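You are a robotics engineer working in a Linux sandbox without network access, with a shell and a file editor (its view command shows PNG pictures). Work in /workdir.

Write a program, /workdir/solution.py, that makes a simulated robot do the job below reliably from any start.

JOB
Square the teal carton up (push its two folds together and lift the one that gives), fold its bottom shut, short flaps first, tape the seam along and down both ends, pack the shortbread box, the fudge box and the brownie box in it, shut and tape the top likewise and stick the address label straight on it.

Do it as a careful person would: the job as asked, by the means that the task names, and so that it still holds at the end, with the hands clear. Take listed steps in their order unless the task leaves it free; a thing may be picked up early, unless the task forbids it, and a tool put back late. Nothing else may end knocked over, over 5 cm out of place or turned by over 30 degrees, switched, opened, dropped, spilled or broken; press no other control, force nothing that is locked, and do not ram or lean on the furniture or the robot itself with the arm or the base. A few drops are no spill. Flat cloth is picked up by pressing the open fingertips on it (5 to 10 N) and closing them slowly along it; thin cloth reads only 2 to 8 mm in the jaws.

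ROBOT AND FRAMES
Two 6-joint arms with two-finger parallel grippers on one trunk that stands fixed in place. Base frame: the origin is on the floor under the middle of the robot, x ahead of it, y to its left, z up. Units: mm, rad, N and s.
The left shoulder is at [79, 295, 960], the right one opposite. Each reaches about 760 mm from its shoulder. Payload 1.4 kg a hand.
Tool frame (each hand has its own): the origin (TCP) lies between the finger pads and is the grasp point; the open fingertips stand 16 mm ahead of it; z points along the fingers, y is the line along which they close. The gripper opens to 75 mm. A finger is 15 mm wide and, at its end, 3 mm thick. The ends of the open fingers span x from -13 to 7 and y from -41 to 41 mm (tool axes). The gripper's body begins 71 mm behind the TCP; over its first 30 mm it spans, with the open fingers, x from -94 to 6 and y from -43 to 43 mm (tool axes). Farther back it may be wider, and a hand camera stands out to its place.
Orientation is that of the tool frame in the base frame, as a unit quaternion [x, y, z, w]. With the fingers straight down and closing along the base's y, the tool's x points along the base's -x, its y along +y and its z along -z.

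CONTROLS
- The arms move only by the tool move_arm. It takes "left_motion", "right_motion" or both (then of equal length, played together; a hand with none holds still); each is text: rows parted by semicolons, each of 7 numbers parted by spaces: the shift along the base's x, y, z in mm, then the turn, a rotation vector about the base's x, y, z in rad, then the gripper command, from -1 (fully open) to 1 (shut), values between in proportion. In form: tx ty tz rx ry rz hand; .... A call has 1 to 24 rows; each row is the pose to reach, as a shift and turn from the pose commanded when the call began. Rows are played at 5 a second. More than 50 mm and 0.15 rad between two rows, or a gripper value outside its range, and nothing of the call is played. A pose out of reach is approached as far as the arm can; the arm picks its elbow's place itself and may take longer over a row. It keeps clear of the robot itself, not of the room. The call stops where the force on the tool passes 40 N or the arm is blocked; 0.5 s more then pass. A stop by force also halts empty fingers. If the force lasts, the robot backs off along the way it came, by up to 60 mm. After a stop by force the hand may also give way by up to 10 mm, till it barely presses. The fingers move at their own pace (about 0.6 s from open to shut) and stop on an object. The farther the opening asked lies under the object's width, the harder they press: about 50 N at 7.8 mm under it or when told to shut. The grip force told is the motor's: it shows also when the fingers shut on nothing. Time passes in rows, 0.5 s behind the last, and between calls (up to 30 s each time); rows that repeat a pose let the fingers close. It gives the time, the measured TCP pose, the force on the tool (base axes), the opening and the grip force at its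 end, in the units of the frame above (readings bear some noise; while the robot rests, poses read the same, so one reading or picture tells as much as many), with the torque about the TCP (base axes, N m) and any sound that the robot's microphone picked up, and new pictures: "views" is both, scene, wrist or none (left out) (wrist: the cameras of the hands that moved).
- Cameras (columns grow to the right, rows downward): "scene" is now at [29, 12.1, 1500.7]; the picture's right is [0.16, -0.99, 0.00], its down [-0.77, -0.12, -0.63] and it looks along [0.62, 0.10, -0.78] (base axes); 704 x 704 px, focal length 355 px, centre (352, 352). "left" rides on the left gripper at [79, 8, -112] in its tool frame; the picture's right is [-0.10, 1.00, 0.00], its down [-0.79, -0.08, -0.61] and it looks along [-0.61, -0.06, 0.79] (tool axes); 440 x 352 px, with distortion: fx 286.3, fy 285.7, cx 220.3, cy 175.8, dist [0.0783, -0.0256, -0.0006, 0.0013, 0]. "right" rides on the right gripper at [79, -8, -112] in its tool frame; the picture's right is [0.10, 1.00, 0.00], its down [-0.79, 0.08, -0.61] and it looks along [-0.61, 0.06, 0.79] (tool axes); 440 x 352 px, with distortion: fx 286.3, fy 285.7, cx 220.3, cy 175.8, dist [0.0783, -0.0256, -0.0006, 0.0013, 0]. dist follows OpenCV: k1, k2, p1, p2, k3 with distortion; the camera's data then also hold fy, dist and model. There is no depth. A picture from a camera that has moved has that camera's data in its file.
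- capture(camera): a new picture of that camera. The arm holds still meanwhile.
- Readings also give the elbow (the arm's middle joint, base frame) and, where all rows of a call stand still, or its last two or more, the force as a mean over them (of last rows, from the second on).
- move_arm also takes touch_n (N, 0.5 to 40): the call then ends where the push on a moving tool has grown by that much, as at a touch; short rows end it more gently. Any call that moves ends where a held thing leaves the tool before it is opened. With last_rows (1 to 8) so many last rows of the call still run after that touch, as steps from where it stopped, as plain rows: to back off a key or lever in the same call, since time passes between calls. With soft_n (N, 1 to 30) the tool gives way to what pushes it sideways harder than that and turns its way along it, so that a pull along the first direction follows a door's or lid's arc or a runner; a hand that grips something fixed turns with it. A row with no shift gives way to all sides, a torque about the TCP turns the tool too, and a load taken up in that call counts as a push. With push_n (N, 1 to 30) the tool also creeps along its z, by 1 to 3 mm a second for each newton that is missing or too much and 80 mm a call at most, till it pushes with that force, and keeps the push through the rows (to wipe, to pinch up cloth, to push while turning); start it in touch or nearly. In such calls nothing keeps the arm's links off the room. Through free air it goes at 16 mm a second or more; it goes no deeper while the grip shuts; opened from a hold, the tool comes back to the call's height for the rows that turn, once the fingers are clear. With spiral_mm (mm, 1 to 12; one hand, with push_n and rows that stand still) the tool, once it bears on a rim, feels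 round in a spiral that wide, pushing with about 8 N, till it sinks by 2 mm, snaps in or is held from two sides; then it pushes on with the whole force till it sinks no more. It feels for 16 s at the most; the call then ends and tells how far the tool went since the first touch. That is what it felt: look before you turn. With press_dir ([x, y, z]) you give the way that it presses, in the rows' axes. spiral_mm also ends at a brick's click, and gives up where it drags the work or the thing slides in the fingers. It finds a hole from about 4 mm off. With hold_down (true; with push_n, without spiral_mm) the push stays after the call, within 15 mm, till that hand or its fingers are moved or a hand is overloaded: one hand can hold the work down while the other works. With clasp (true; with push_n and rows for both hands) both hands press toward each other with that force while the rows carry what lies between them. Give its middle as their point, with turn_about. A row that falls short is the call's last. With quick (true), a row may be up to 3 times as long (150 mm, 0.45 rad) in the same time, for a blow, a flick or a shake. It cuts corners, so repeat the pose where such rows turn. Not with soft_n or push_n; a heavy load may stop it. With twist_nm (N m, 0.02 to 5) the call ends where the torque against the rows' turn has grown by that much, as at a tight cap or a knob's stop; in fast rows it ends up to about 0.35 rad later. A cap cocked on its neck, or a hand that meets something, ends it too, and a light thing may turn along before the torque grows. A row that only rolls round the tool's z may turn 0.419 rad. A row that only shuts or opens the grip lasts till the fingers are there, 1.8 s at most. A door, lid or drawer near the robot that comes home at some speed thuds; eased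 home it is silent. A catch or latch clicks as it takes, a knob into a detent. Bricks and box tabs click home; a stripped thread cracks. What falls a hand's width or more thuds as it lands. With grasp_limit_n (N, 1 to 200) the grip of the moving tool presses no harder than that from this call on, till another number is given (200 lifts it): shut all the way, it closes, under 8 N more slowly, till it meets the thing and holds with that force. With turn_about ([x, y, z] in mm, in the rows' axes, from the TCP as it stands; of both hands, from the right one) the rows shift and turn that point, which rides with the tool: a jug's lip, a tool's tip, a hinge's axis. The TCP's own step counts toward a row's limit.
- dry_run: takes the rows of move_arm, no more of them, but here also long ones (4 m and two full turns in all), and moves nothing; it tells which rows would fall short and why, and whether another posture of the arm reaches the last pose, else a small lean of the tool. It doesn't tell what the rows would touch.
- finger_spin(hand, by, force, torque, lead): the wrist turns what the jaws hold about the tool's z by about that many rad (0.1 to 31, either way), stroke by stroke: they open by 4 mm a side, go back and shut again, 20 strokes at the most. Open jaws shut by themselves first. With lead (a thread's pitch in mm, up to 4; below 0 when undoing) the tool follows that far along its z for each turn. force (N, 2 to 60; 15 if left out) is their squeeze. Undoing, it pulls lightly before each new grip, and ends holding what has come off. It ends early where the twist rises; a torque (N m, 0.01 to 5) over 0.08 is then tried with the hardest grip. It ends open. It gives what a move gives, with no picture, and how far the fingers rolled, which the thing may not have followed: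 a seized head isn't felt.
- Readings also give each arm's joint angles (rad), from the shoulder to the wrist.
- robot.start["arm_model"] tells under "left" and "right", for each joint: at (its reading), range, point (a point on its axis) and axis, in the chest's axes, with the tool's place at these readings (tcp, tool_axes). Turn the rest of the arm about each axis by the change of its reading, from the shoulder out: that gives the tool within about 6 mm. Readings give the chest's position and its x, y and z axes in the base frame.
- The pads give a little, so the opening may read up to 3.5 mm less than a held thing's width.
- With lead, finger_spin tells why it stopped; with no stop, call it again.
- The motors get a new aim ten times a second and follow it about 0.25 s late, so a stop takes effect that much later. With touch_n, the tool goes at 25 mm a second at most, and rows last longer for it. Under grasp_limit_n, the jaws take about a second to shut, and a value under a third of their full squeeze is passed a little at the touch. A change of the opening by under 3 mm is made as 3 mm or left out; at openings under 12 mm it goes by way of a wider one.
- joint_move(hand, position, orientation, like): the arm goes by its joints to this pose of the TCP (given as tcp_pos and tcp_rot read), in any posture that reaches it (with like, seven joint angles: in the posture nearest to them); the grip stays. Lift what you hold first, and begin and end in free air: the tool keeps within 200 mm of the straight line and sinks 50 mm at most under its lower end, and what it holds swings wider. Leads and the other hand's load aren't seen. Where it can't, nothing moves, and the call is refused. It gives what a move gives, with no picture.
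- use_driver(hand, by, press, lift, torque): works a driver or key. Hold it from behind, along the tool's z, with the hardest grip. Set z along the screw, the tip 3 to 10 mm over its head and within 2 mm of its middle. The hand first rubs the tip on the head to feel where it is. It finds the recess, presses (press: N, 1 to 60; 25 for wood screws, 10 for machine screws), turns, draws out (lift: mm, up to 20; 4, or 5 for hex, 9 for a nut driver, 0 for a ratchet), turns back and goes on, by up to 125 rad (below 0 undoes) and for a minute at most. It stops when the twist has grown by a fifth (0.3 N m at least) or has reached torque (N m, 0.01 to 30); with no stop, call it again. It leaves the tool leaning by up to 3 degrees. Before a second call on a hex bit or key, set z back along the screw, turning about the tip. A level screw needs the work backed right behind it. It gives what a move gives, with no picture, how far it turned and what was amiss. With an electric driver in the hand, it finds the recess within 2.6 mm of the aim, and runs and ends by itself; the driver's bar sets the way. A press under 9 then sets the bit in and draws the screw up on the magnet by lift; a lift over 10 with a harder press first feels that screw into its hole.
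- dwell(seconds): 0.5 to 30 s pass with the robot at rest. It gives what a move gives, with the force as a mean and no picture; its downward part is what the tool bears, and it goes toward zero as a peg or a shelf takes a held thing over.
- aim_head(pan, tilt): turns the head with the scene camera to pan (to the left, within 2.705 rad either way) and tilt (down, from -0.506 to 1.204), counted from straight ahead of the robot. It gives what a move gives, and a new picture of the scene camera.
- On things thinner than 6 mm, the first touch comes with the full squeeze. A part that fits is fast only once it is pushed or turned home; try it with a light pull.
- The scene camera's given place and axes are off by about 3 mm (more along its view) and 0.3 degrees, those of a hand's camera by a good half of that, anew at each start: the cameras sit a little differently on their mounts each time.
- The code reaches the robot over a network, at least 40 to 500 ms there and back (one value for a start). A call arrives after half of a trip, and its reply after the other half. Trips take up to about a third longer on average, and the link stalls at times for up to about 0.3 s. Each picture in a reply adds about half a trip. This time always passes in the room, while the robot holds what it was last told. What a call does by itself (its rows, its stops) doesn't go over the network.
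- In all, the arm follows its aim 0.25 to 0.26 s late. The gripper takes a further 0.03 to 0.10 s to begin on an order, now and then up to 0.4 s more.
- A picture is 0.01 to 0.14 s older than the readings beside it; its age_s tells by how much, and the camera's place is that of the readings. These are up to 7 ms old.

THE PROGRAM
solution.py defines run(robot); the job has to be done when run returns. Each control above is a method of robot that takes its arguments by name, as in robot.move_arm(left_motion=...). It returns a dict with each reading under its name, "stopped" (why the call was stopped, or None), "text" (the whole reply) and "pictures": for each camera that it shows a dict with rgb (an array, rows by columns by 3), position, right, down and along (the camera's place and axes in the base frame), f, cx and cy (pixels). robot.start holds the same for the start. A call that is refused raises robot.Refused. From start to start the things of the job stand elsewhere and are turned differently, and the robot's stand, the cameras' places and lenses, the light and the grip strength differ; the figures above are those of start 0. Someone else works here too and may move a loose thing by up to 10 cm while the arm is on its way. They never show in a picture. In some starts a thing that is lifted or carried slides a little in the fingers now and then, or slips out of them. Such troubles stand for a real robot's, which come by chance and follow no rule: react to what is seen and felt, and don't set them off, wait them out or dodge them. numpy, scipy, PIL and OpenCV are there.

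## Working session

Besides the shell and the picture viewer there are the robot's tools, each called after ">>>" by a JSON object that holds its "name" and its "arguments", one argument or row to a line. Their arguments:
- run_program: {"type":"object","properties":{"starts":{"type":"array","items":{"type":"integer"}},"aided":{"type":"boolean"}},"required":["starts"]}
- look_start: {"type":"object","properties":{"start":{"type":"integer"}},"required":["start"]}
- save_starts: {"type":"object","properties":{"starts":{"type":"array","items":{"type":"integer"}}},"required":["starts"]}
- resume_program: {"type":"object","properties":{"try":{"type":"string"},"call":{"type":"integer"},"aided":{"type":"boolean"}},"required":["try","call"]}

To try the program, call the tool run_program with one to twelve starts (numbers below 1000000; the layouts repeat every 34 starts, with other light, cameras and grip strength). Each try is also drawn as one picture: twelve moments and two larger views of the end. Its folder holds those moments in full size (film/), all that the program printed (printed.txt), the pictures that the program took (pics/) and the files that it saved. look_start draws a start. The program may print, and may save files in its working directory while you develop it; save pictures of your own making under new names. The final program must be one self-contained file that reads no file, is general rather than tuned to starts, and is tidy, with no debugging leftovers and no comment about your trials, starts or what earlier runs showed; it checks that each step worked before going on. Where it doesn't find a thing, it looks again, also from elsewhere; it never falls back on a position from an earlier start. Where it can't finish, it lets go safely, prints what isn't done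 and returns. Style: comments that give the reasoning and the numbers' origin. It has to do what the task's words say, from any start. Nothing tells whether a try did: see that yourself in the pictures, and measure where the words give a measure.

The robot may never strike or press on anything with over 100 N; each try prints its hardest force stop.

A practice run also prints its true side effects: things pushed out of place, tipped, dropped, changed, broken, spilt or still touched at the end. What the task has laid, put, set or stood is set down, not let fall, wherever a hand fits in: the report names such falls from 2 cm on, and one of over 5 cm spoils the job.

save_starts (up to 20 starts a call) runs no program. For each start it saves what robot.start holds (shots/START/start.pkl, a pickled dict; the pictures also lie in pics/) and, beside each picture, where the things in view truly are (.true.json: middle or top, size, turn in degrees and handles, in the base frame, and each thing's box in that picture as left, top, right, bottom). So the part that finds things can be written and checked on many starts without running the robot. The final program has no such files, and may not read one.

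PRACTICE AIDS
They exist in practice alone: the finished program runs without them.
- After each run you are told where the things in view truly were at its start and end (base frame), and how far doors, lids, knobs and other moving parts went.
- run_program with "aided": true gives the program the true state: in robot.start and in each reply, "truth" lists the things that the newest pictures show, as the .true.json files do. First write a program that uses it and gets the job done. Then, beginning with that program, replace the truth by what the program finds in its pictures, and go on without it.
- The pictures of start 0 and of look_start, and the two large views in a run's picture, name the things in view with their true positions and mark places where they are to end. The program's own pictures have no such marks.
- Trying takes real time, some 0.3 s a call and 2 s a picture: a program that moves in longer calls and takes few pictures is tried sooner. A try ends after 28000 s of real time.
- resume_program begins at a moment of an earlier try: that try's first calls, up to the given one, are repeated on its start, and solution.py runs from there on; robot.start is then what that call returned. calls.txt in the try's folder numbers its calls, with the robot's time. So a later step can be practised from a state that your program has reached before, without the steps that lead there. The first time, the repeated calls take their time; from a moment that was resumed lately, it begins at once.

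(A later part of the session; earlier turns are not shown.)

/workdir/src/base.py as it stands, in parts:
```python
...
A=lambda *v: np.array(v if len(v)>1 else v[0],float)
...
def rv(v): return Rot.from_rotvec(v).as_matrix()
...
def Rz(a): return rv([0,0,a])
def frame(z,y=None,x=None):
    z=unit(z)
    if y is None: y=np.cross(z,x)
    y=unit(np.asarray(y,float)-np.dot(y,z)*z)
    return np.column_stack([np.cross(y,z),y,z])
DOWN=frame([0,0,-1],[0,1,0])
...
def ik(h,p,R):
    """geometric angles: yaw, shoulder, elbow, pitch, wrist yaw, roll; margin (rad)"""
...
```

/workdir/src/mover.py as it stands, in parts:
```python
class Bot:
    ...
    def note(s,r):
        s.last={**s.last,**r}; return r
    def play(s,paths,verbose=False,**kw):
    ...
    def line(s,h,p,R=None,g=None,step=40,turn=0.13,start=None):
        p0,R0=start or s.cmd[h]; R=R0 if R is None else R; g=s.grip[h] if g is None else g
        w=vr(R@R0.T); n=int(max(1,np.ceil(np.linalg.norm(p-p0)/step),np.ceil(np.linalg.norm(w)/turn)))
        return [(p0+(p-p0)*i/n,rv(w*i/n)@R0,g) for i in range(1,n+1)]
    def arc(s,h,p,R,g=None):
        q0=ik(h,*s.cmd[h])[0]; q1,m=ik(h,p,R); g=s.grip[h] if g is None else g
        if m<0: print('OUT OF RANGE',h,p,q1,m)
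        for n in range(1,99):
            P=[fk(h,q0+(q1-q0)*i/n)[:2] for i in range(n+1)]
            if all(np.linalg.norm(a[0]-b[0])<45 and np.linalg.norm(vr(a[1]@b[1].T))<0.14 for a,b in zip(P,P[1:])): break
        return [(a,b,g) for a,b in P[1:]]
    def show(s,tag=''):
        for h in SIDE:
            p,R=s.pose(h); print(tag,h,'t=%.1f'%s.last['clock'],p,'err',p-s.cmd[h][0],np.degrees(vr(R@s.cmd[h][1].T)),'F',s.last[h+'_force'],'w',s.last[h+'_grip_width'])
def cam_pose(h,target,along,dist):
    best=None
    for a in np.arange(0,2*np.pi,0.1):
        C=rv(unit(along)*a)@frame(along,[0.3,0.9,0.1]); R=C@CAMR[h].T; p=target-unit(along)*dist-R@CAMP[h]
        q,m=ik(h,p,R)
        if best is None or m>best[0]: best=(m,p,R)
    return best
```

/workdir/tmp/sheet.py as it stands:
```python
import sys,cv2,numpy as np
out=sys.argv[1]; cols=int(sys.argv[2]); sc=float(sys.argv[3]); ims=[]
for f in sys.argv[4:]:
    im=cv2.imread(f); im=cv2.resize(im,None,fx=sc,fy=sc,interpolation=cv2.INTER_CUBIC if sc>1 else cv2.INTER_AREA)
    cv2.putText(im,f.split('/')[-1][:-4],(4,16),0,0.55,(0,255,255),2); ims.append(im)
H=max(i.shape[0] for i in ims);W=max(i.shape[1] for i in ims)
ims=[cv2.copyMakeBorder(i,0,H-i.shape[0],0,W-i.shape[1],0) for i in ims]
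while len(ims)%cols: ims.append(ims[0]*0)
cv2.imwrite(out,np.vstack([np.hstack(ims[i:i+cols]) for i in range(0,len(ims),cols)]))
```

View /workdir/tmp/a.png

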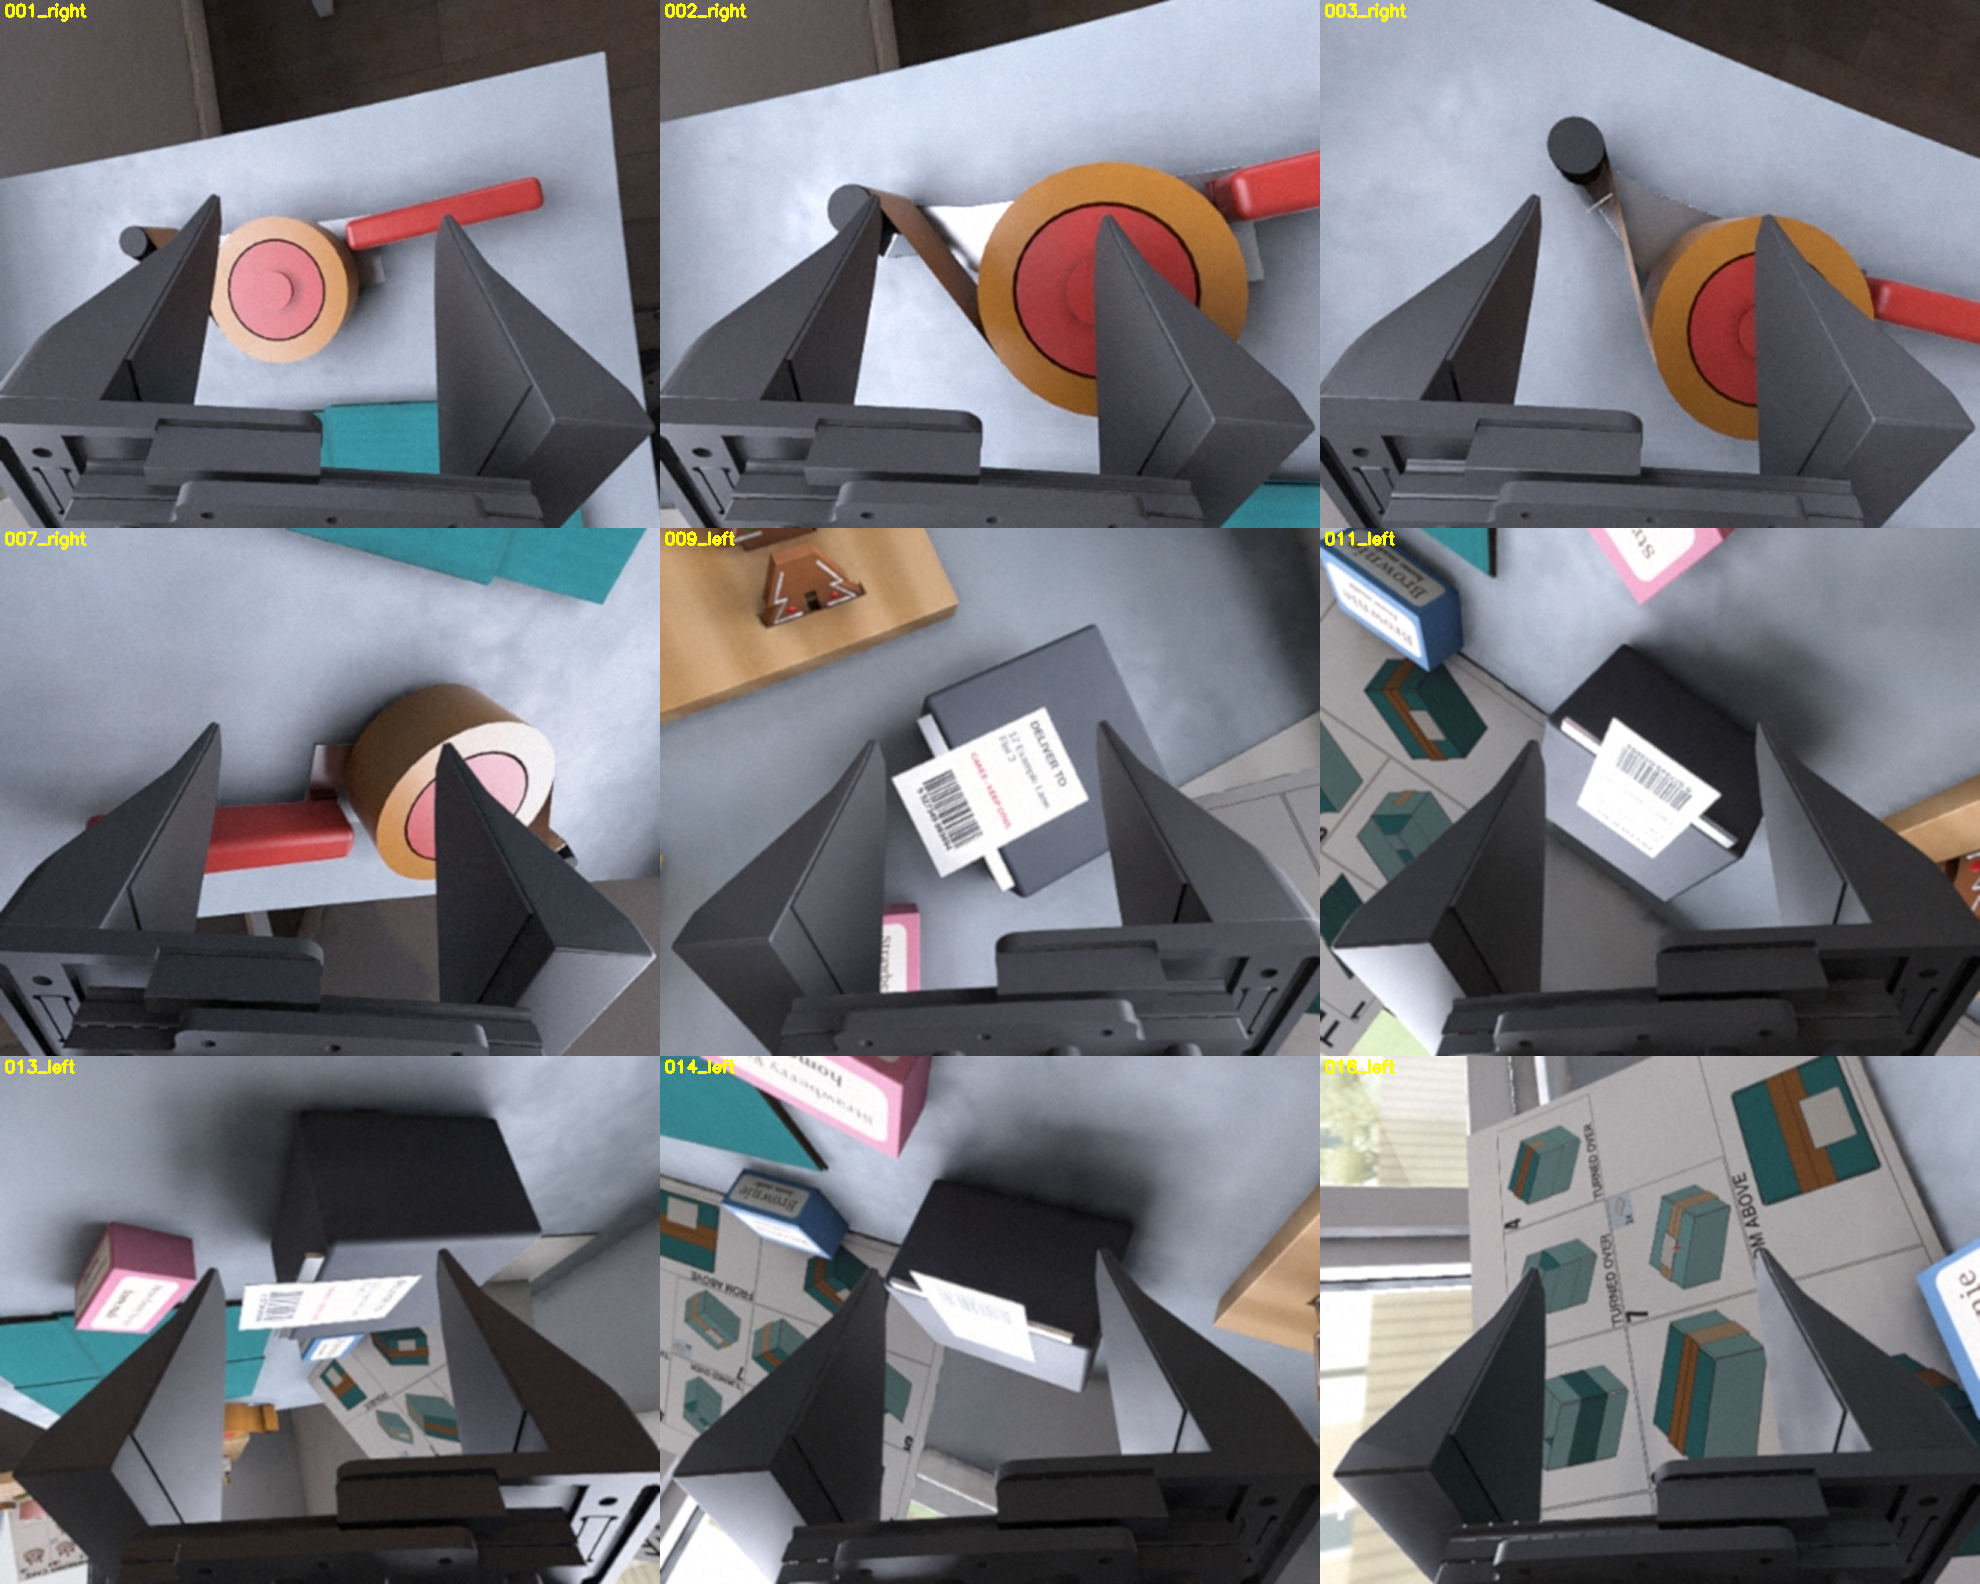

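View /workdir/runs/004_start19/film.png

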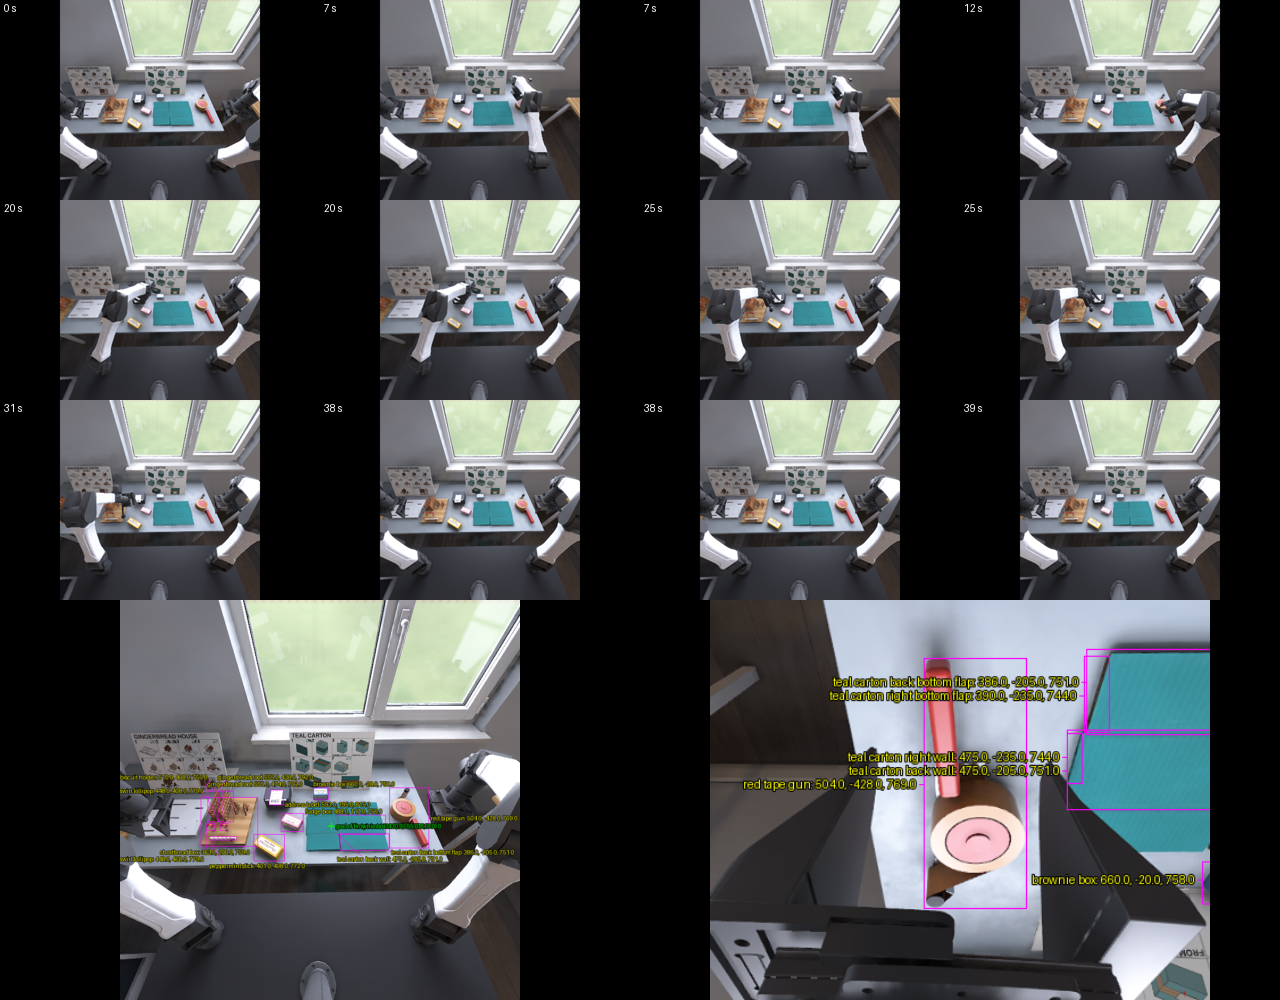

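```bash
cd /workdir; python3 -c "
import cv2,numpy as np
a=cv2.imread('runs/004_start19/pics/003_right.png')[60:240,130:310]
b=cv2.imread('runs/004_start19/pics/002_right.png')[90:270,90:270]
c=np.hstack([cv2.resize(i,None,fx=4,fy=4,interpolation=cv2.INTER_CUBIC) for i in (a,b)])
cv2.imwrite('tmp/a.png',(255*(c/255.)**0.7).astype('uint8'))
print(cv2.imread('runs/004_start19/film/01_7s.png').shape,cv2.imread('runs/004_start19/film.png').shape)"
```

```text
(400, 640, 3) (1000, 1280, 3)
```

View /workdir/tmp/a.png

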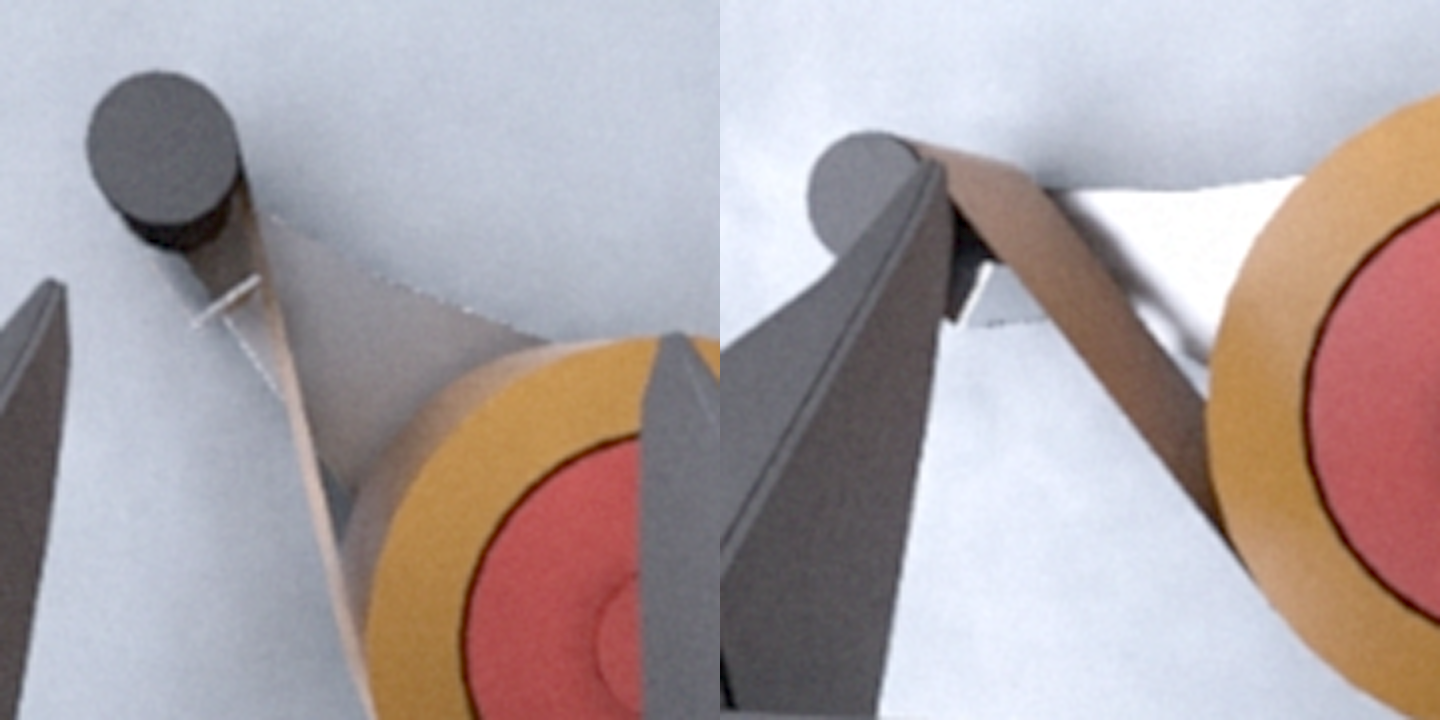

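```bash
cd /workdir; cat > src/e2.py <<'E'
def run(robot):
    b=Bot(robot)
    # left camera looks level along -y
    Rl=frame([0.35,-0.79,0.55],x=[0,-0.6,-0.8])
    m,p,Rl=cam_pose('left',A(470,-130,1010),[0.0,-1,0],290); print(m,p,Rl)
    b.play({'left':b.arc('left',p,Rl,g=-1),'right':b.arc('right',A(450,-130,930),DOWN)})
    r=b.note(robot.capture(camera='left'))
    b.play({'right':b.line('right',A(470,-110,930),Rz(-np.pi/2)@DOWN)})
    r=b.note(robot.capture(camera='left'))
    b.play({'right':b.line('right',A(470,-110,930),g=1)*4})
    r=b.note(robot.capture(camera='left'))
    b.play({'right':b.line('right',A(450,-130,930),DOWN)})
    r=b.note(robot.capture(camera='left'))
    r=b.note(robot.capture(camera='right'))
    b.show()
E
cat src/base.py src/mover.py src/e2.py > solution.py; python3 -c "
exec(open('solution.py').read())
print(cam_pose('left',A(470,-130,1010),[0.0,-1,0],290))
print(ik('right',A(470,-110,930),Rz(-np.pi/2)@DOWN),ik('right',A(470,-110,930),Rz(np.pi/2)@DOWN))"
```

```text
(np.float64(0.9955721979389642), array([ 473.86,   22.84, 1005.51]), array([[ 0.46,  0.78,  0.42],
       [ 0.61,  0.06, -0.79],
       [-0.64,  0.62, -0.45]]))
(array([0.34, 0.67, 1.14, 1.34, 0.  , 1.91]), np.float64(0.14610708955101837)) (array([ 0.52,  0.88,  0.76,  1.5 ,  0.  , -1.05]), np.float64(0.03733966522183407))
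```

>>> {"name": "run_program", "arguments": {
  "starts": [19]
}}

```text
start 19: the program ran to its end; ended at 14 s after 9 calls; force stops 0; side effects: none; picture: runs/005_start19/film.png
truly, at the start (base frame, mm): shortbread box middle [363.0, 206.0, 759.0], turned 59.0 degrees; teal carton inside top [430.0, -55.0, 818.0], turned -90.0 degrees; fudge box middle [488.0, 117.0, 756.0], turned -115.0 degrees; brownie box middle [660.0, -20.0, 758.0], turned -90.0 degrees; address label middle [593.0, 195.0, 815.0], turned -90.0 degrees; swirl lollipop middle [448.0, 468.0, 779.0], turned -90.0 degrees; peppermint stick middle [401.0, 408.0, 772.0], turned 0.0 degrees; swirl lollipop middle [448.0, 408.0, 779.0], turned -90.0 degrees; gingerbread roof middle [555.0, 474.0, 792.0], turned 0.0 degrees; gingerbread roof middle [555.0, 430.0, 792.0], turned 0.0 degrees; biscuit holder middle [510.0, 408.0, 755.0], turned -90.0 degrees; grooved board middle [530.0, 680.0, 748.0], turned -90.0 degrees; green-dotted tree biscuit middle [555.0, 386.0, 783.0], turned 0.0 degrees; red tape gun middle [504.0, -428.0, 769.0], turned 5.0 degrees; teal carton right bottom flap middle [390.0, -235.0, 744.0], turned to -0.0 degrees (shut 90.0, open 0.0); teal carton back bottom flap middle [386.0, -205.0, 751.0], turned to 0.0 degrees (shut 90.0, open 0.0)
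truly, at the end (base frame, mm): shortbread box middle [363.0, 206.0, 759.0], turned 59.0 degrees; teal carton inside top [430.0, -55.0, 818.0], turned -90.0 degrees; fudge box middle [488.0, 117.0, 756.0], turned -115.0 degrees; brownie box middle [660.0, -20.0, 758.0], turned -90.0 degrees; address label middle [593.0, 195.0, 815.0], turned -90.0 degrees; teal carton back wall middle [475.0, -205.0, 751.0], turned to 178.0 degrees (shut 90.0, open 0.0); teal carton back bottom flap middle [386.0, -205.0, 751.0], turned to 0.0 degrees (shut 90.0, open 0.0); teal carton left wall middle [475.0, -25.0, 748.0], turned to 2.0 degrees (shut 90.0, open 0.0); teal carton front bottom flap middle [386.0, -55.0, 742.0], turned to 0.0 degrees (shut 90.0, open 0.0); teal carton left bottom flap middle [390.0, -25.0, 748.0], turned to 0.0 degrees (shut 90.0, open 0.0); teal carton back top flap middle [564.0, -205.0, 751.0], turned to 0.0 degrees (shut 90.0, open 0.0); teal carton front top flap middle [564.0, -55.0, 742.0], turned to 0.0 degrees (shut 90.0, open 0.0); teal carton left top flap middle [560.0, -25.0, 748.0], turned to 0.0 degrees (shut 90.0, open 0.0); label feeder middle [631.0, 195.0, 777.0], turned -90.0 degrees; red tape gun middle [504.0, -428.0, 769.0], turned 5.0 degrees; carton leaflet middle [789.0, -80.0, 873.0], turned -90.0 degrees
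truly, parts that move: teal carton right bottom flap turns from 90 (shut) to 0 (open) degrees: -0 at the start, -0 to -0 on the way, -0 at the end; teal carton back bottom flap turns from 90 (shut) to 0 (open) degrees: 0 at the start, 0 to 0 on the way, 0 at the end; teal carton back wall turns from 90 (shut) to 0 (open) degrees: 178 at the start, 178 to 178 on the way, 178 at the end; teal carton left wall turns from 90 (shut) to 0 (open) degrees: 2 at the start, 2 to 2 on the way, 2 at the end; teal carton front bottom flap turns from 90 (shut) to 0 (open) degrees: 0 at the start, 0 to 0 on the way, 0 at the end; teal carton left bottom flap turns from 90 (shut) to 0 (open) degrees: 0 at the start, 0 to 0 on the way, 0 at the end; teal carton back top flap turns from 90 (shut) to 0 (open) degrees: 0 at the start, 0 to 0 on the way, 0 at the end; teal carton front top flap turns from 90 (shut) to 0 (open) degrees: 0 at the start, 0 to 0 on the way, 0 at the end
0.9955721979389642 [ 473.86   22.84 1005.51] [[ 0.46  0.78  0.42]
 [ 0.61  0.06 -0.79]
 [-0.64  0.62 -0.45]]
 left t=13.3 [ 474.2   25.3 1002.5] err [ 0.34  2.46 -3.01] [0.53 1.31 0.72] F [3.4, -1.4, 1.1] w 75.0
 right t=13.3 [ 451.8 -130.8  932.7] err [ 1.8 -0.8  2.7] [ 0.46 -0.57 -0.69] F [3.5, 0.8, 1.7] w 0.0
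```

```bash
cd /workdir; python3 tmp/sheet.py tmp/a.png 3 1.3 $(ls runs/005_start19/pics/*_[lr]*.png | grep -v 000)
```

```text
(no output)
```

View /workdir/tmp/a.png

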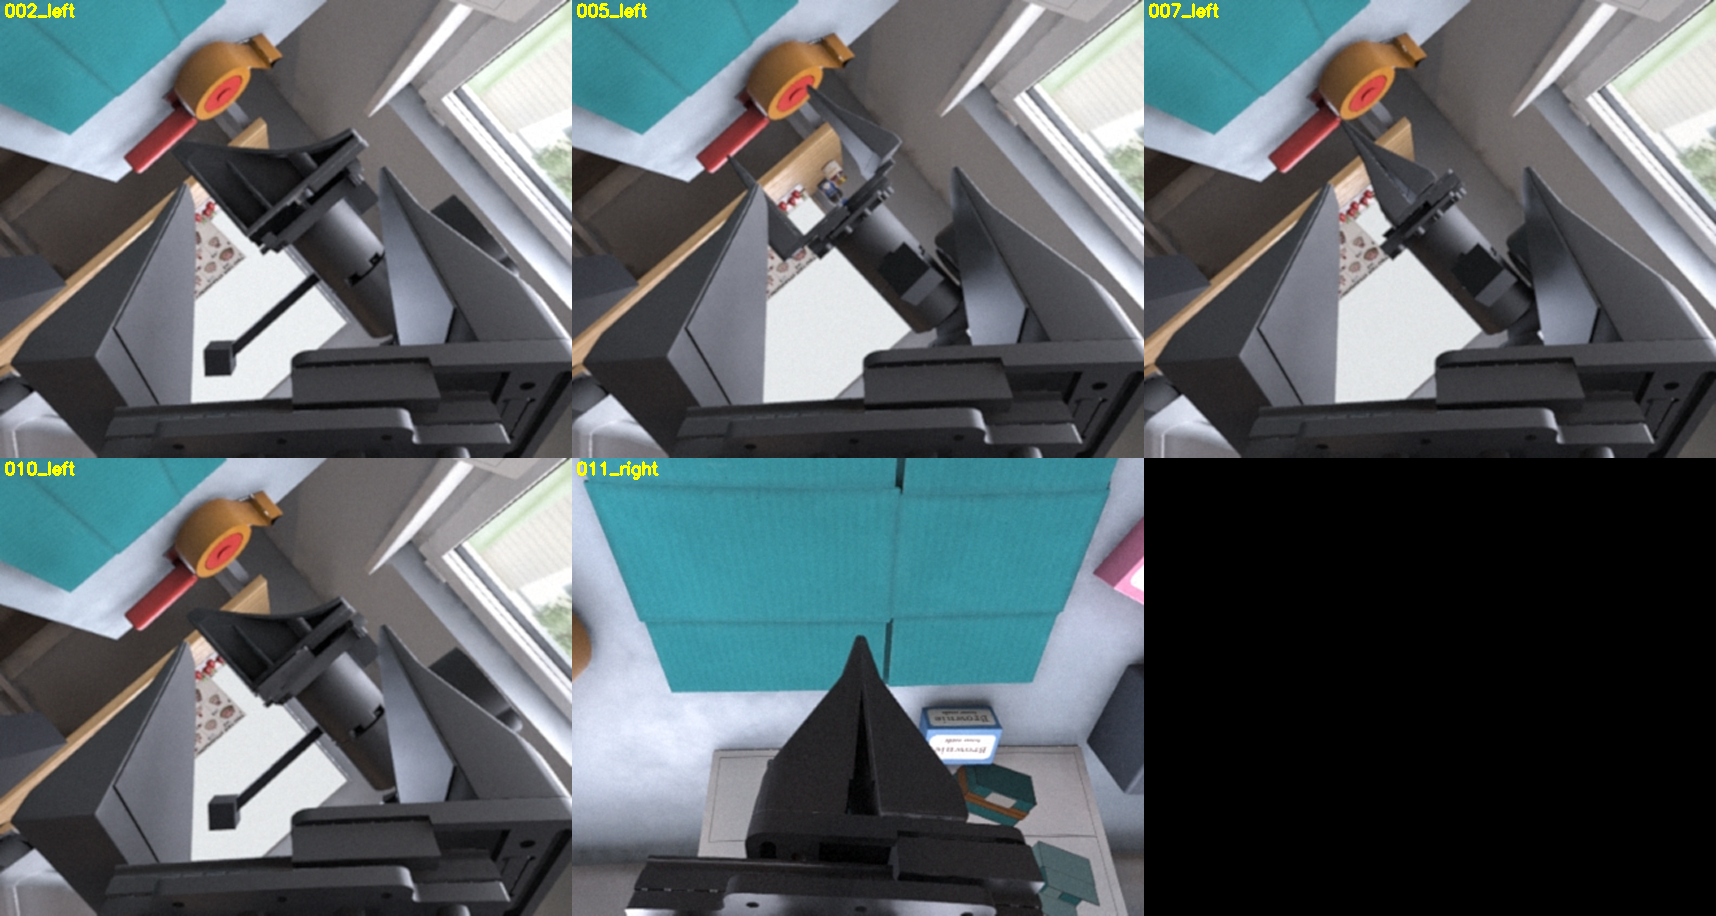

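```bash
cd /workdir; cat > tmp/vis.py <<'E'
import json,cv2,numpy as np
def load(f):
    c=json.load(open(f[:-4]+'.json')); c['rgb']=cv2.imread(f)[...,::-1]; return c
def proj(c,P):
    P=np.asarray(P,float); d=P-np.array(c['position']); z=d@np.array(c['along'])
    x=d@np.array(c['right'])/z; y=d@np.array(c['down'])/z
    if 'dist' in c:
        k1,k2,p1,p2,k3=c['dist']; r=x*x+y*y; s=1+k1*r+k2*r*r
        x,y=x*s+2*p1*x*y+p2*(r+2*x*x),y*s+p1*(r+2*y*y)+2*p2*x*y
    return np.stack([c['cx']+c['f']*x,c['cy']+c.get('fy',c['f'])*y],-1)
def rect(c,O,U,V,ur,vr_,s=3,grid=20,gamma=1.0):
    u=np.arange(ur[0],ur[1],1/s); v=np.arange(vr_[0],vr_[1],1/s)
    P=np.array(O)+u[None,:,None]*np.array(U)+v[:,None,None]*np.array(V)
    q=proj(c,P).astype('float32')-0.5
    im=cv2.remap(np.ascontiguousarray(c['rgb'][...,::-1]),q[...,0],q[...,1],cv2.INTER_CUBIC)
    im=(255*(im/255.)**gamma).astype('uint8')
    if grid:
        o=im.copy()
        for a in range(int(np.ceil(ur[0]/grid))*grid,ur[1],grid):
            cv2.line(o,(int((a-ur[0])*s),0),(int((a-ur[0])*s),9999),(0,255,0),1); cv2.putText(im,str(a),(int((a-ur[0])*s)+2,12),0,0.4,(0,255,255),1)
        for a in range(int(np.ceil(vr_[0]/grid))*grid,vr_[1],grid):
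            cv2.line(o,(0,int((a-vr_[0])*s)),(9999,int((a-vr_[0])*s)),(0,255,0),1); cv2.putText(im,str(a),(2,int((a-vr_[0])*s)-2),0,0.4,(0,255,255),1)
        im=cv2.addWeighted(im,0.75,o,0.25,0)
    return im
E
cat > tmp/t.py <<'E'
exec(open('tmp/vis.py').read())
d='runs/005_start19/pics/'
a=rect(load(d+'010_left.png'),[451.8,-130.8,932.7],[-1,0,0],[0,0,-1],(-140,120),(-220,40),2.4,gamma=0.6)
b=rect(load(d+'007_left.png'),[470,-110,930],[-1,0,0],[0,0,-1],(-130,130),(-220,40),2.4,gamma=0.6)
c=rect(load(d+'005_left.png'),[470,-110,930],[-1,0,0],[0,0,-1],(-130,130),(-220,40),2.4,gamma=0.6)
cv2.imwrite('tmp/a.png',np.hstack([a,b,c]))
E
python3 tmp/t.py
```

```text
(no output)
```

View /workdir/tmp/a.png

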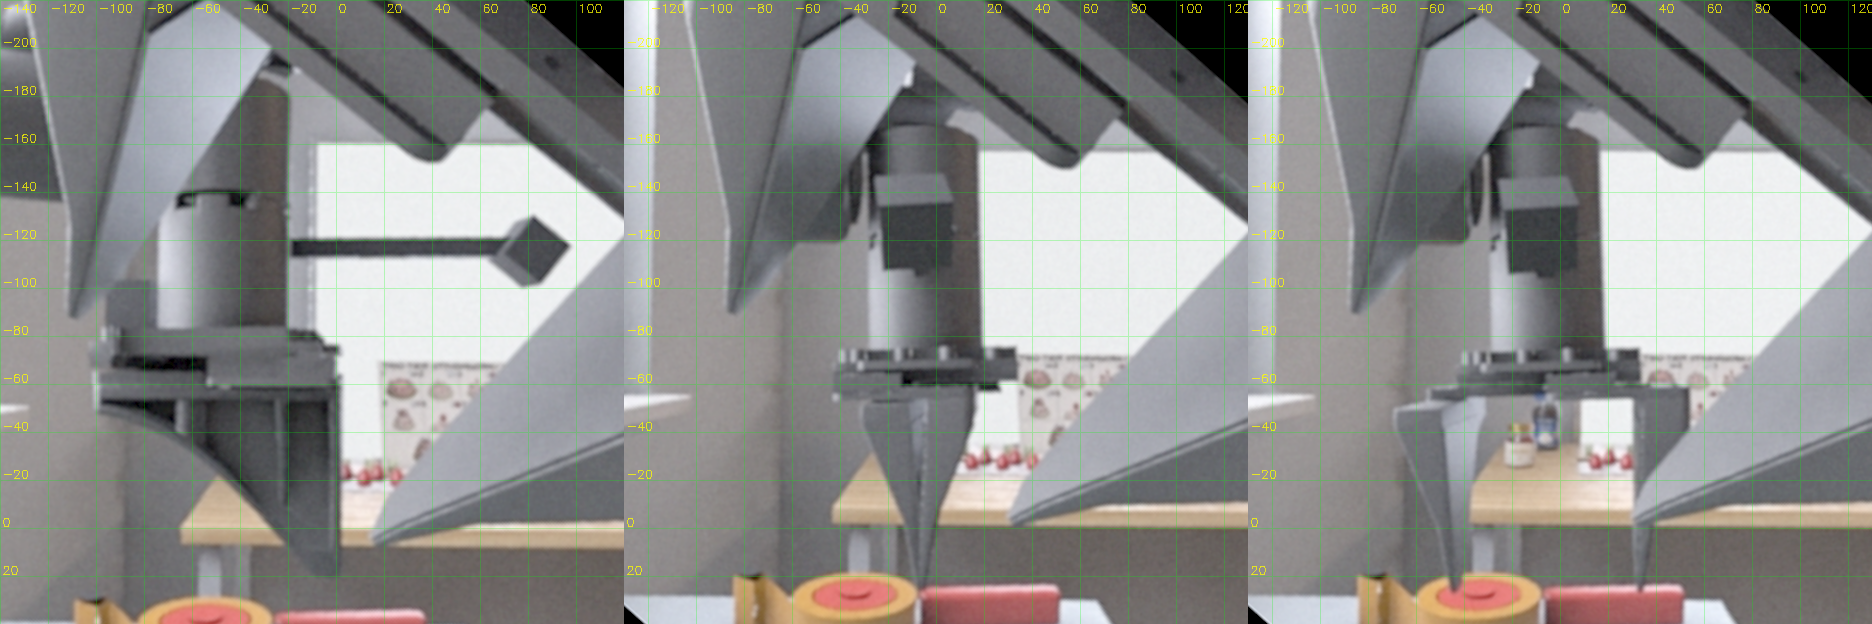

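```bash
cd /workdir; cat >> src/mover.py <<'E'
def truth(r):
    return {t['name']:t for t in r['truth']}
def report(b,tag='',cam='scene'):
    r=b.note(b.r.capture(camera=cam)); T=truth(r); out=[]
    for n,t in T.items():
        if n.startswith('teal carton '):
            if 'now' in t: out.append('%s=%d'%(''.join(w[0] for w in n.split()[2:]),t['now']))
        elif n in('teal carton','red tape gun') or 'tape' in n: out.append('%s %s yaw %s tilt %s'%(n,t['centre'],t['yaw'],t.get('tilt')))
    print('##',tag,'t=%.1f'%b.last.get('clock',0),' '.join(sorted(out)))
    return T
def tip(h,p,R): return p-16*R[:,2]
E
cat > src/e3.py <<'E'
def run(robot):
    b=Bot(robot)
    C=A(475,-155,740)
    Rl=rv([-0.7,0,0])@DOWN; Rr=rv([0.7,0,0])@DOWN
    Lf=C+A(0,105,0); Rf=C+A(0,-255,0)
    b.play({'left':b.arc('left',tip('left',Lf+A(0,15,60),Rl),Rl,g=1),'right':b.arc('right',tip('right',Rf+A(0,-15,70),Rr),Rr,g=1)})
    T=report(b); print(T.get('teal carton'))
    print(robot.dry_run(left_motion='0 0 -20 0 0 0 1')['text'])
    print(robot.dry_run(left_motion='2000 0 0 0 0 0 1')['text'])
    for h,F,R,s in (('left',Lf,Rl,1),('right',Rf,Rr,-1)):
        b.play({h:b.line(h,tip(h,F+A(0,15*s,15),R))}); b.show()
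        r=b.play({h:b.line(h,tip(h,F+A(0,15*s,-20),R),step=4)},touch_n=3); print(r['text']); b.show()
        print(robot.dry_run(**{h+'_motion':'2000 0 0 0 0 0 1'})['text'])
        r=b.play({h:b.line(h,b.cmd[h][0]+A(0,0,0))});b.show()
    report(b)
    b.play({'left':b.line('left',b.cmd['left'][0]+A(0,-15,1),step=4),'right':b.line('right',b.cmd['right'][0]+A(0,15,1),step=4)}); b.show(); report(b)
    P0=b.cmd['right'][0]
    b.play({'right':b.line('right',P0+A(0,10,0),step=3)}); b.show(); report(b)
    last=0
    for a in (10,20,40,60,80,90,105):
        rows=[]
        for t in np.radians(np.linspace(last,a,6)[1:]):
            rows.append((P0+A(0,150*(1-np.cos(t))+10,150*np.sin(t)),Rr,1))
        last=a
        b.play({'right':rows}); b.show(); report(b,str(a))
    b.play({'right':b.line('right',b.cmd['right'][0]+A(0,-100,60),step=15)}); report(b,'released')
    robot.dwell(seconds=10); report(b,'released')
E
cat src/base.py src/mover.py src/e3.py > solution.py
```

```text
(no output)
```

>>> {"name": "run_program", "arguments": {
  "starts": [6],
  "aided": true
}}

```text
start 6: the program crashed; ended at 0 s after 0 calls; force stops 0; side effects: none; picture: runs/006_start6/film.png
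truly, at the start (base frame, mm): shortbread box middle [370.0, 70.0, 759.0], turned -90.0 degrees; teal carton inside top [430.0, -155.0, 818.0], turned -90.0 degrees; fudge box middle [468.0, 151.0, 756.0], turned 145.0 degrees; brownie box middle [660.0, -120.0, 758.0], turned -90.0 degrees; address label middle [593.0, 95.0, 815.0], turned -90.0 degrees; swirl lollipop middle [448.0, 368.0, 779.0], turned -90.0 degrees; teal carton left bottom flap middle [390.0, -125.0, 748.0], turned to 0.0 degrees (shut 90.0, open 0.0); teal carton front bottom flap middle [386.0, -155.0, 742.0], turned to 0.0 degrees (shut 90.0, open 0.0); peppermint stick middle [401.0, 308.0, 772.0], turned 0.0 degrees; swirl lollipop middle [448.0, 308.0, 779.0], turned -90.0 degrees; teal carton back bottom flap middle [386.0, -305.0, 751.0], turned to 0.0 degrees (shut 90.0, open 0.0); teal carton left wall middle [475.0, -125.0, 748.0], turned to 2.0 degrees (shut 90.0, open 0.0); teal carton back wall middle [475.0, -305.0, 751.0], turned to 178.0 degrees (shut 90.0, open 0.0); gingerbread roof middle [555.0, 374.0, 792.0], turned 0.0 degrees; gingerbread roof middle [555.0, 330.0, 792.0], turned 0.0 degrees; biscuit holder middle [510.0, 308.0, 755.0], turned -90.0 degrees
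truly, at the end (base frame, mm): shortbread box middle [370.0, 70.0, 759.0], turned -90.0 degrees; teal carton inside top [430.0, -155.0, 818.0], turned -90.0 degrees; fudge box middle [468.0, 151.0, 756.0], turned 145.0 degrees; brownie box middle [660.0, -120.0, 758.0], turned -90.0 degrees; address label middle [593.0, 95.0, 815.0], turned -90.0 degrees; swirl lollipop middle [448.0, 368.0, 779.0], turned -90.0 degrees; teal carton left bottom flap middle [390.0, -125.0, 748.0], turned to 0.0 degrees (shut 90.0, open 0.0); teal carton front bottom flap middle [386.0, -155.0, 742.0], turned to 0.0 degrees (shut 90.0, open 0.0); peppermint stick middle [401.0, 308.0, 772.0], turned 0.0 degrees; swirl lollipop middle [448.0, 308.0, 779.0], turned -90.0 degrees; teal carton back bottom flap middle [386.0, -305.0, 751.0], turned to 0.0 degrees (shut 90.0, open 0.0); teal carton left wall middle [475.0, -125.0, 748.0], turned to 2.0 degrees (shut 90.0, open 0.0); teal carton back wall middle [475.0, -305.0, 751.0], turned to 178.0 degrees (shut 90.0, open 0.0); gingerbread roof middle [555.0, 374.0, 792.0], turned 0.0 degrees; gingerbread roof middle [555.0, 330.0, 792.0], turned 0.0 degrees; biscuit holder middle [510.0, 308.0, 755.0], turned -90.0 degrees
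truly, parts that move: teal carton left bottom flap turns from 90 (shut) to 0 (open) degrees: 0 at the start, 0 to 0 on the way, 0 at the end; teal carton front bottom flap turns from 90 (shut) to 0 (open) degrees: 0 at the start, 0 to 0 on the way, 0 at the end; teal carton back bottom flap turns from 90 (shut) to 0 (open) degrees: 0 at the start, 0 to 0 on the way, 0 at the end; teal carton left wall turns from 90 (shut) to 0 (open) degrees: 2 at the start, 2 to 2 on the way, 2 at the end; teal carton back wall turns from 90 (shut) to 0 (open) degrees: 178 at the start, 178 to 178 on the way, 178 at the end
OUT OF RANGE right [ 475.   -435.31  822.24] None -1.1316318508063892
Traceback (most recent call last):
  File "solution.py", line 113, in run
    b.play({'left':b.arc('left',tip('left',Lf+A(0,15,60),Rl),Rl,g=1),'right':b.arc('right',tip('right',Rf+A(0,-15,70),Rr),Rr,g=1)})
                                                                             ~~~~~^^^^^^^^^^^^^^^^^^^^^^^^^^^^^^^^^^^^^^^^^^^^^^^
  File "solution.py", line 84, in arc
    P=[fk(h,q0+(q1-q0)*i/n)[:2] for i in range(n+1)]
                ~~^~~
TypeError: unsupported operand type(s) for -: 'NoneType' and 'float'
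```

```bash
cd /workdir; sed -i 's|Rl=rv(\[-0.7,0,0\])@DOWN; Rr=rv(\[0.7,0,0\])@DOWN|Rl=rv([-0.7,0,0])@rv([0,-0.4,0])@DOWN; Rr=rv([0.7,0,0])@rv([0,-0.55,0])@DOWN|' src/e3.py; cat src/base.py src/mover.py src/e3.py > solution.py; python3 -c "
exec(open('solution.py').read())
Rl=rv([-0.7,0,0])@rv([0,-0.4,0])@DOWN; Rr=rv([0.7,0,0])@rv([0,-0.55,0])@DOWN
print(ik('left',A(475,-35,755),Rl),ik('right',A(475,-435,755),Rr),ik('right',A(475,-235,900),Rr))"
```

```text
(array([-0.52,  0.91,  1.72, -0.21, -0.33, -0.8 ]), np.float64(1.1536398144299815)) (array([-0.58,  0.93,  1.59,  0.42,  0.84, -0.29]), np.float64(0.6925745062218399)) (array([-0.11,  0.33,  1.99,  0.21,  0.65,  0.3 ]), np.float64(0.8862029905714068))
```

>>> {"name": "run_program", "arguments": {
  "starts": [6],
  "aided": true
}}

```text
start 6: the program crashed; ended at 4 s after 4 calls; force stops 0; side effects: none; picture: runs/007_start6/film.png
truly, at the start (base frame, mm): shortbread box middle [370.0, 70.0, 759.0], turned -90.0 degrees; teal carton inside top [430.0, -155.0, 818.0], turned -90.0 degrees; fudge box middle [468.0, 151.0, 756.0], turned 145.0 degrees; brownie box middle [660.0, -120.0, 758.0], turned -90.0 degrees; address label middle [593.0, 95.0, 815.0], turned -90.0 degrees; swirl lollipop middle [448.0, 368.0, 779.0], turned -90.0 degrees; teal carton left bottom flap middle [390.0, -125.0, 748.0], turned to 0.0 degrees (shut 90.0, open 0.0); teal carton front bottom flap middle [386.0, -155.0, 742.0], turned to 0.0 degrees (shut 90.0, open 0.0); peppermint stick middle [401.0, 308.0, 772.0], turned 0.0 degrees; swirl lollipop middle [448.0, 308.0, 779.0], turned -90.0 degrees; teal carton back bottom flap middle [386.0, -305.0, 751.0], turned to 0.0 degrees (shut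 90.0, open 0.0); teal carton left wall middle [475.0, -125.0, 748.0], turned to 2.0 degrees (shut 90.0, open 0.0); teal carton back wall middle [475.0, -305.0, 751.0], turned to 178.0 degrees (shut 90.0, open 0.0); gingerbread roof middle [555.0, 374.0, 792.0], turned 0.0 degrees; gingerbread roof middle [555.0, 330.0, 792.0], turned 0.0 degrees; biscuit holder middle [510.0, 308.0, 755.0], turned -90.0 degrees
truly, at the end (base frame, mm): shortbread box middle [370.0, 70.0, 759.0], turned -90.0 degrees; teal carton inside top [430.0, -155.0, 818.0], turned -90.0 degrees; fudge box middle [468.0, 151.0, 756.0], turned 145.0 degrees; brownie box middle [660.0, -120.0, 758.0], turned -90.0 degrees; address label middle [593.0, 95.0, 815.0], turned -90.0 degrees; red tape gun middle [504.0, -528.0, 769.0], turned 5.0 degrees; teal carton left wall middle [475.0, -125.0, 748.0], turned to 2.0 degrees (shut 90.0, open 0.0); teal carton right wall middle [475.0, -335.0, 744.0], turned to 2.0 degrees (shut 90.0, open 0.0); teal carton left bottom flap middle [390.0, -125.0, 748.0], turned to 0.0 degrees (shut 90.0, open 0.0); teal carton back wall middle [475.0, -305.0, 751.0], turned to 178.0 degrees (shut 90.0, open 0.0); teal carton left top flap middle [560.0, -125.0, 748.0], turned to 0.0 degrees (shut 90.0, open 0.0); teal carton right top flap middle [560.0, -335.0, 744.0], turned to -0.0 degrees (shut 90.0, open 0.0); teal carton back bottom flap middle [386.0, -305.0, 751.0], turned to 0.0 degrees (shut 90.0, open 0.0); teal carton front bottom flap middle [386.0, -155.0, 742.0], turned to 0.0 degrees (shut 90.0, open 0.0); teal carton front top flap middle [564.0, -155.0, 742.0], turned to 0.0 degrees (shut 90.0, open 0.0); teal carton back top flap middle [564.0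, -305.0, 751.0], turned to 0.0 degrees (shut 90.0, open 0.0)
truly, parts that move: teal carton left bottom flap turns from 90 (shut) to 0 (open) degrees: 0 at the start, 0 to 0 on the way, 0 at the end; teal carton front bottom flap turns from 90 (shut) to 0 (open) degrees: 0 at the start, 0 to 0 on the way, 0 at the end; teal carton back bottom flap turns from 90 (shut) to 0 (open) degrees: 0 at the start, 0 to 0 on the way, 0 at the end; teal carton left wall turns from 90 (shut) to 0 (open) degrees: 2 at the start, 2 to 2 on the way, 2 at the end; teal carton back wall turns from 90 (shut) to 0 (open) degrees: 178 at the start, 178 to 178 on the way, 178 at the end; teal carton left top flap turns from 90 (shut) to 0 (open) degrees: 0 at the start, 0 to 0 on the way, 0 at the end; teal carton front top flap turns from 90 (shut) to 0 (open) degrees: 0 at the start, 0 to 0 on the way, 0 at the end; teal carton back top flap turns from 90 (shut) to 0 (open) degrees: 0 at the start, 0 to 0 on the way, 0 at the end
##  t=3.4 bbf=0 btf=0 bw=178 fbf=0 ftf=0 lbf=0 ltf=0 lw=2 red tape gun [504.0, -528.0, 769.0] yaw 5.0 tilt 0
None
every row is in reach
Traceback (most recent call last):
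  File "solution.py", line 116, in run
    print(robot.dry_run(left_motion='2000 0 0 0 0 0 1')['text'])
          ~~~~~~~~~~~~~^^^^^^^^^^^^^^^^^^^^^^^^^^^^^^^^
Refused: 2000.0 is not a number from -1500 to 1500
```

```bash
cd /workdir; sed -i 's/2000 0 0/900 0 0/' src/e3.py; cat src/base.py src/mover.py src/e3.py > solution.py
```

```text
(no output)
```

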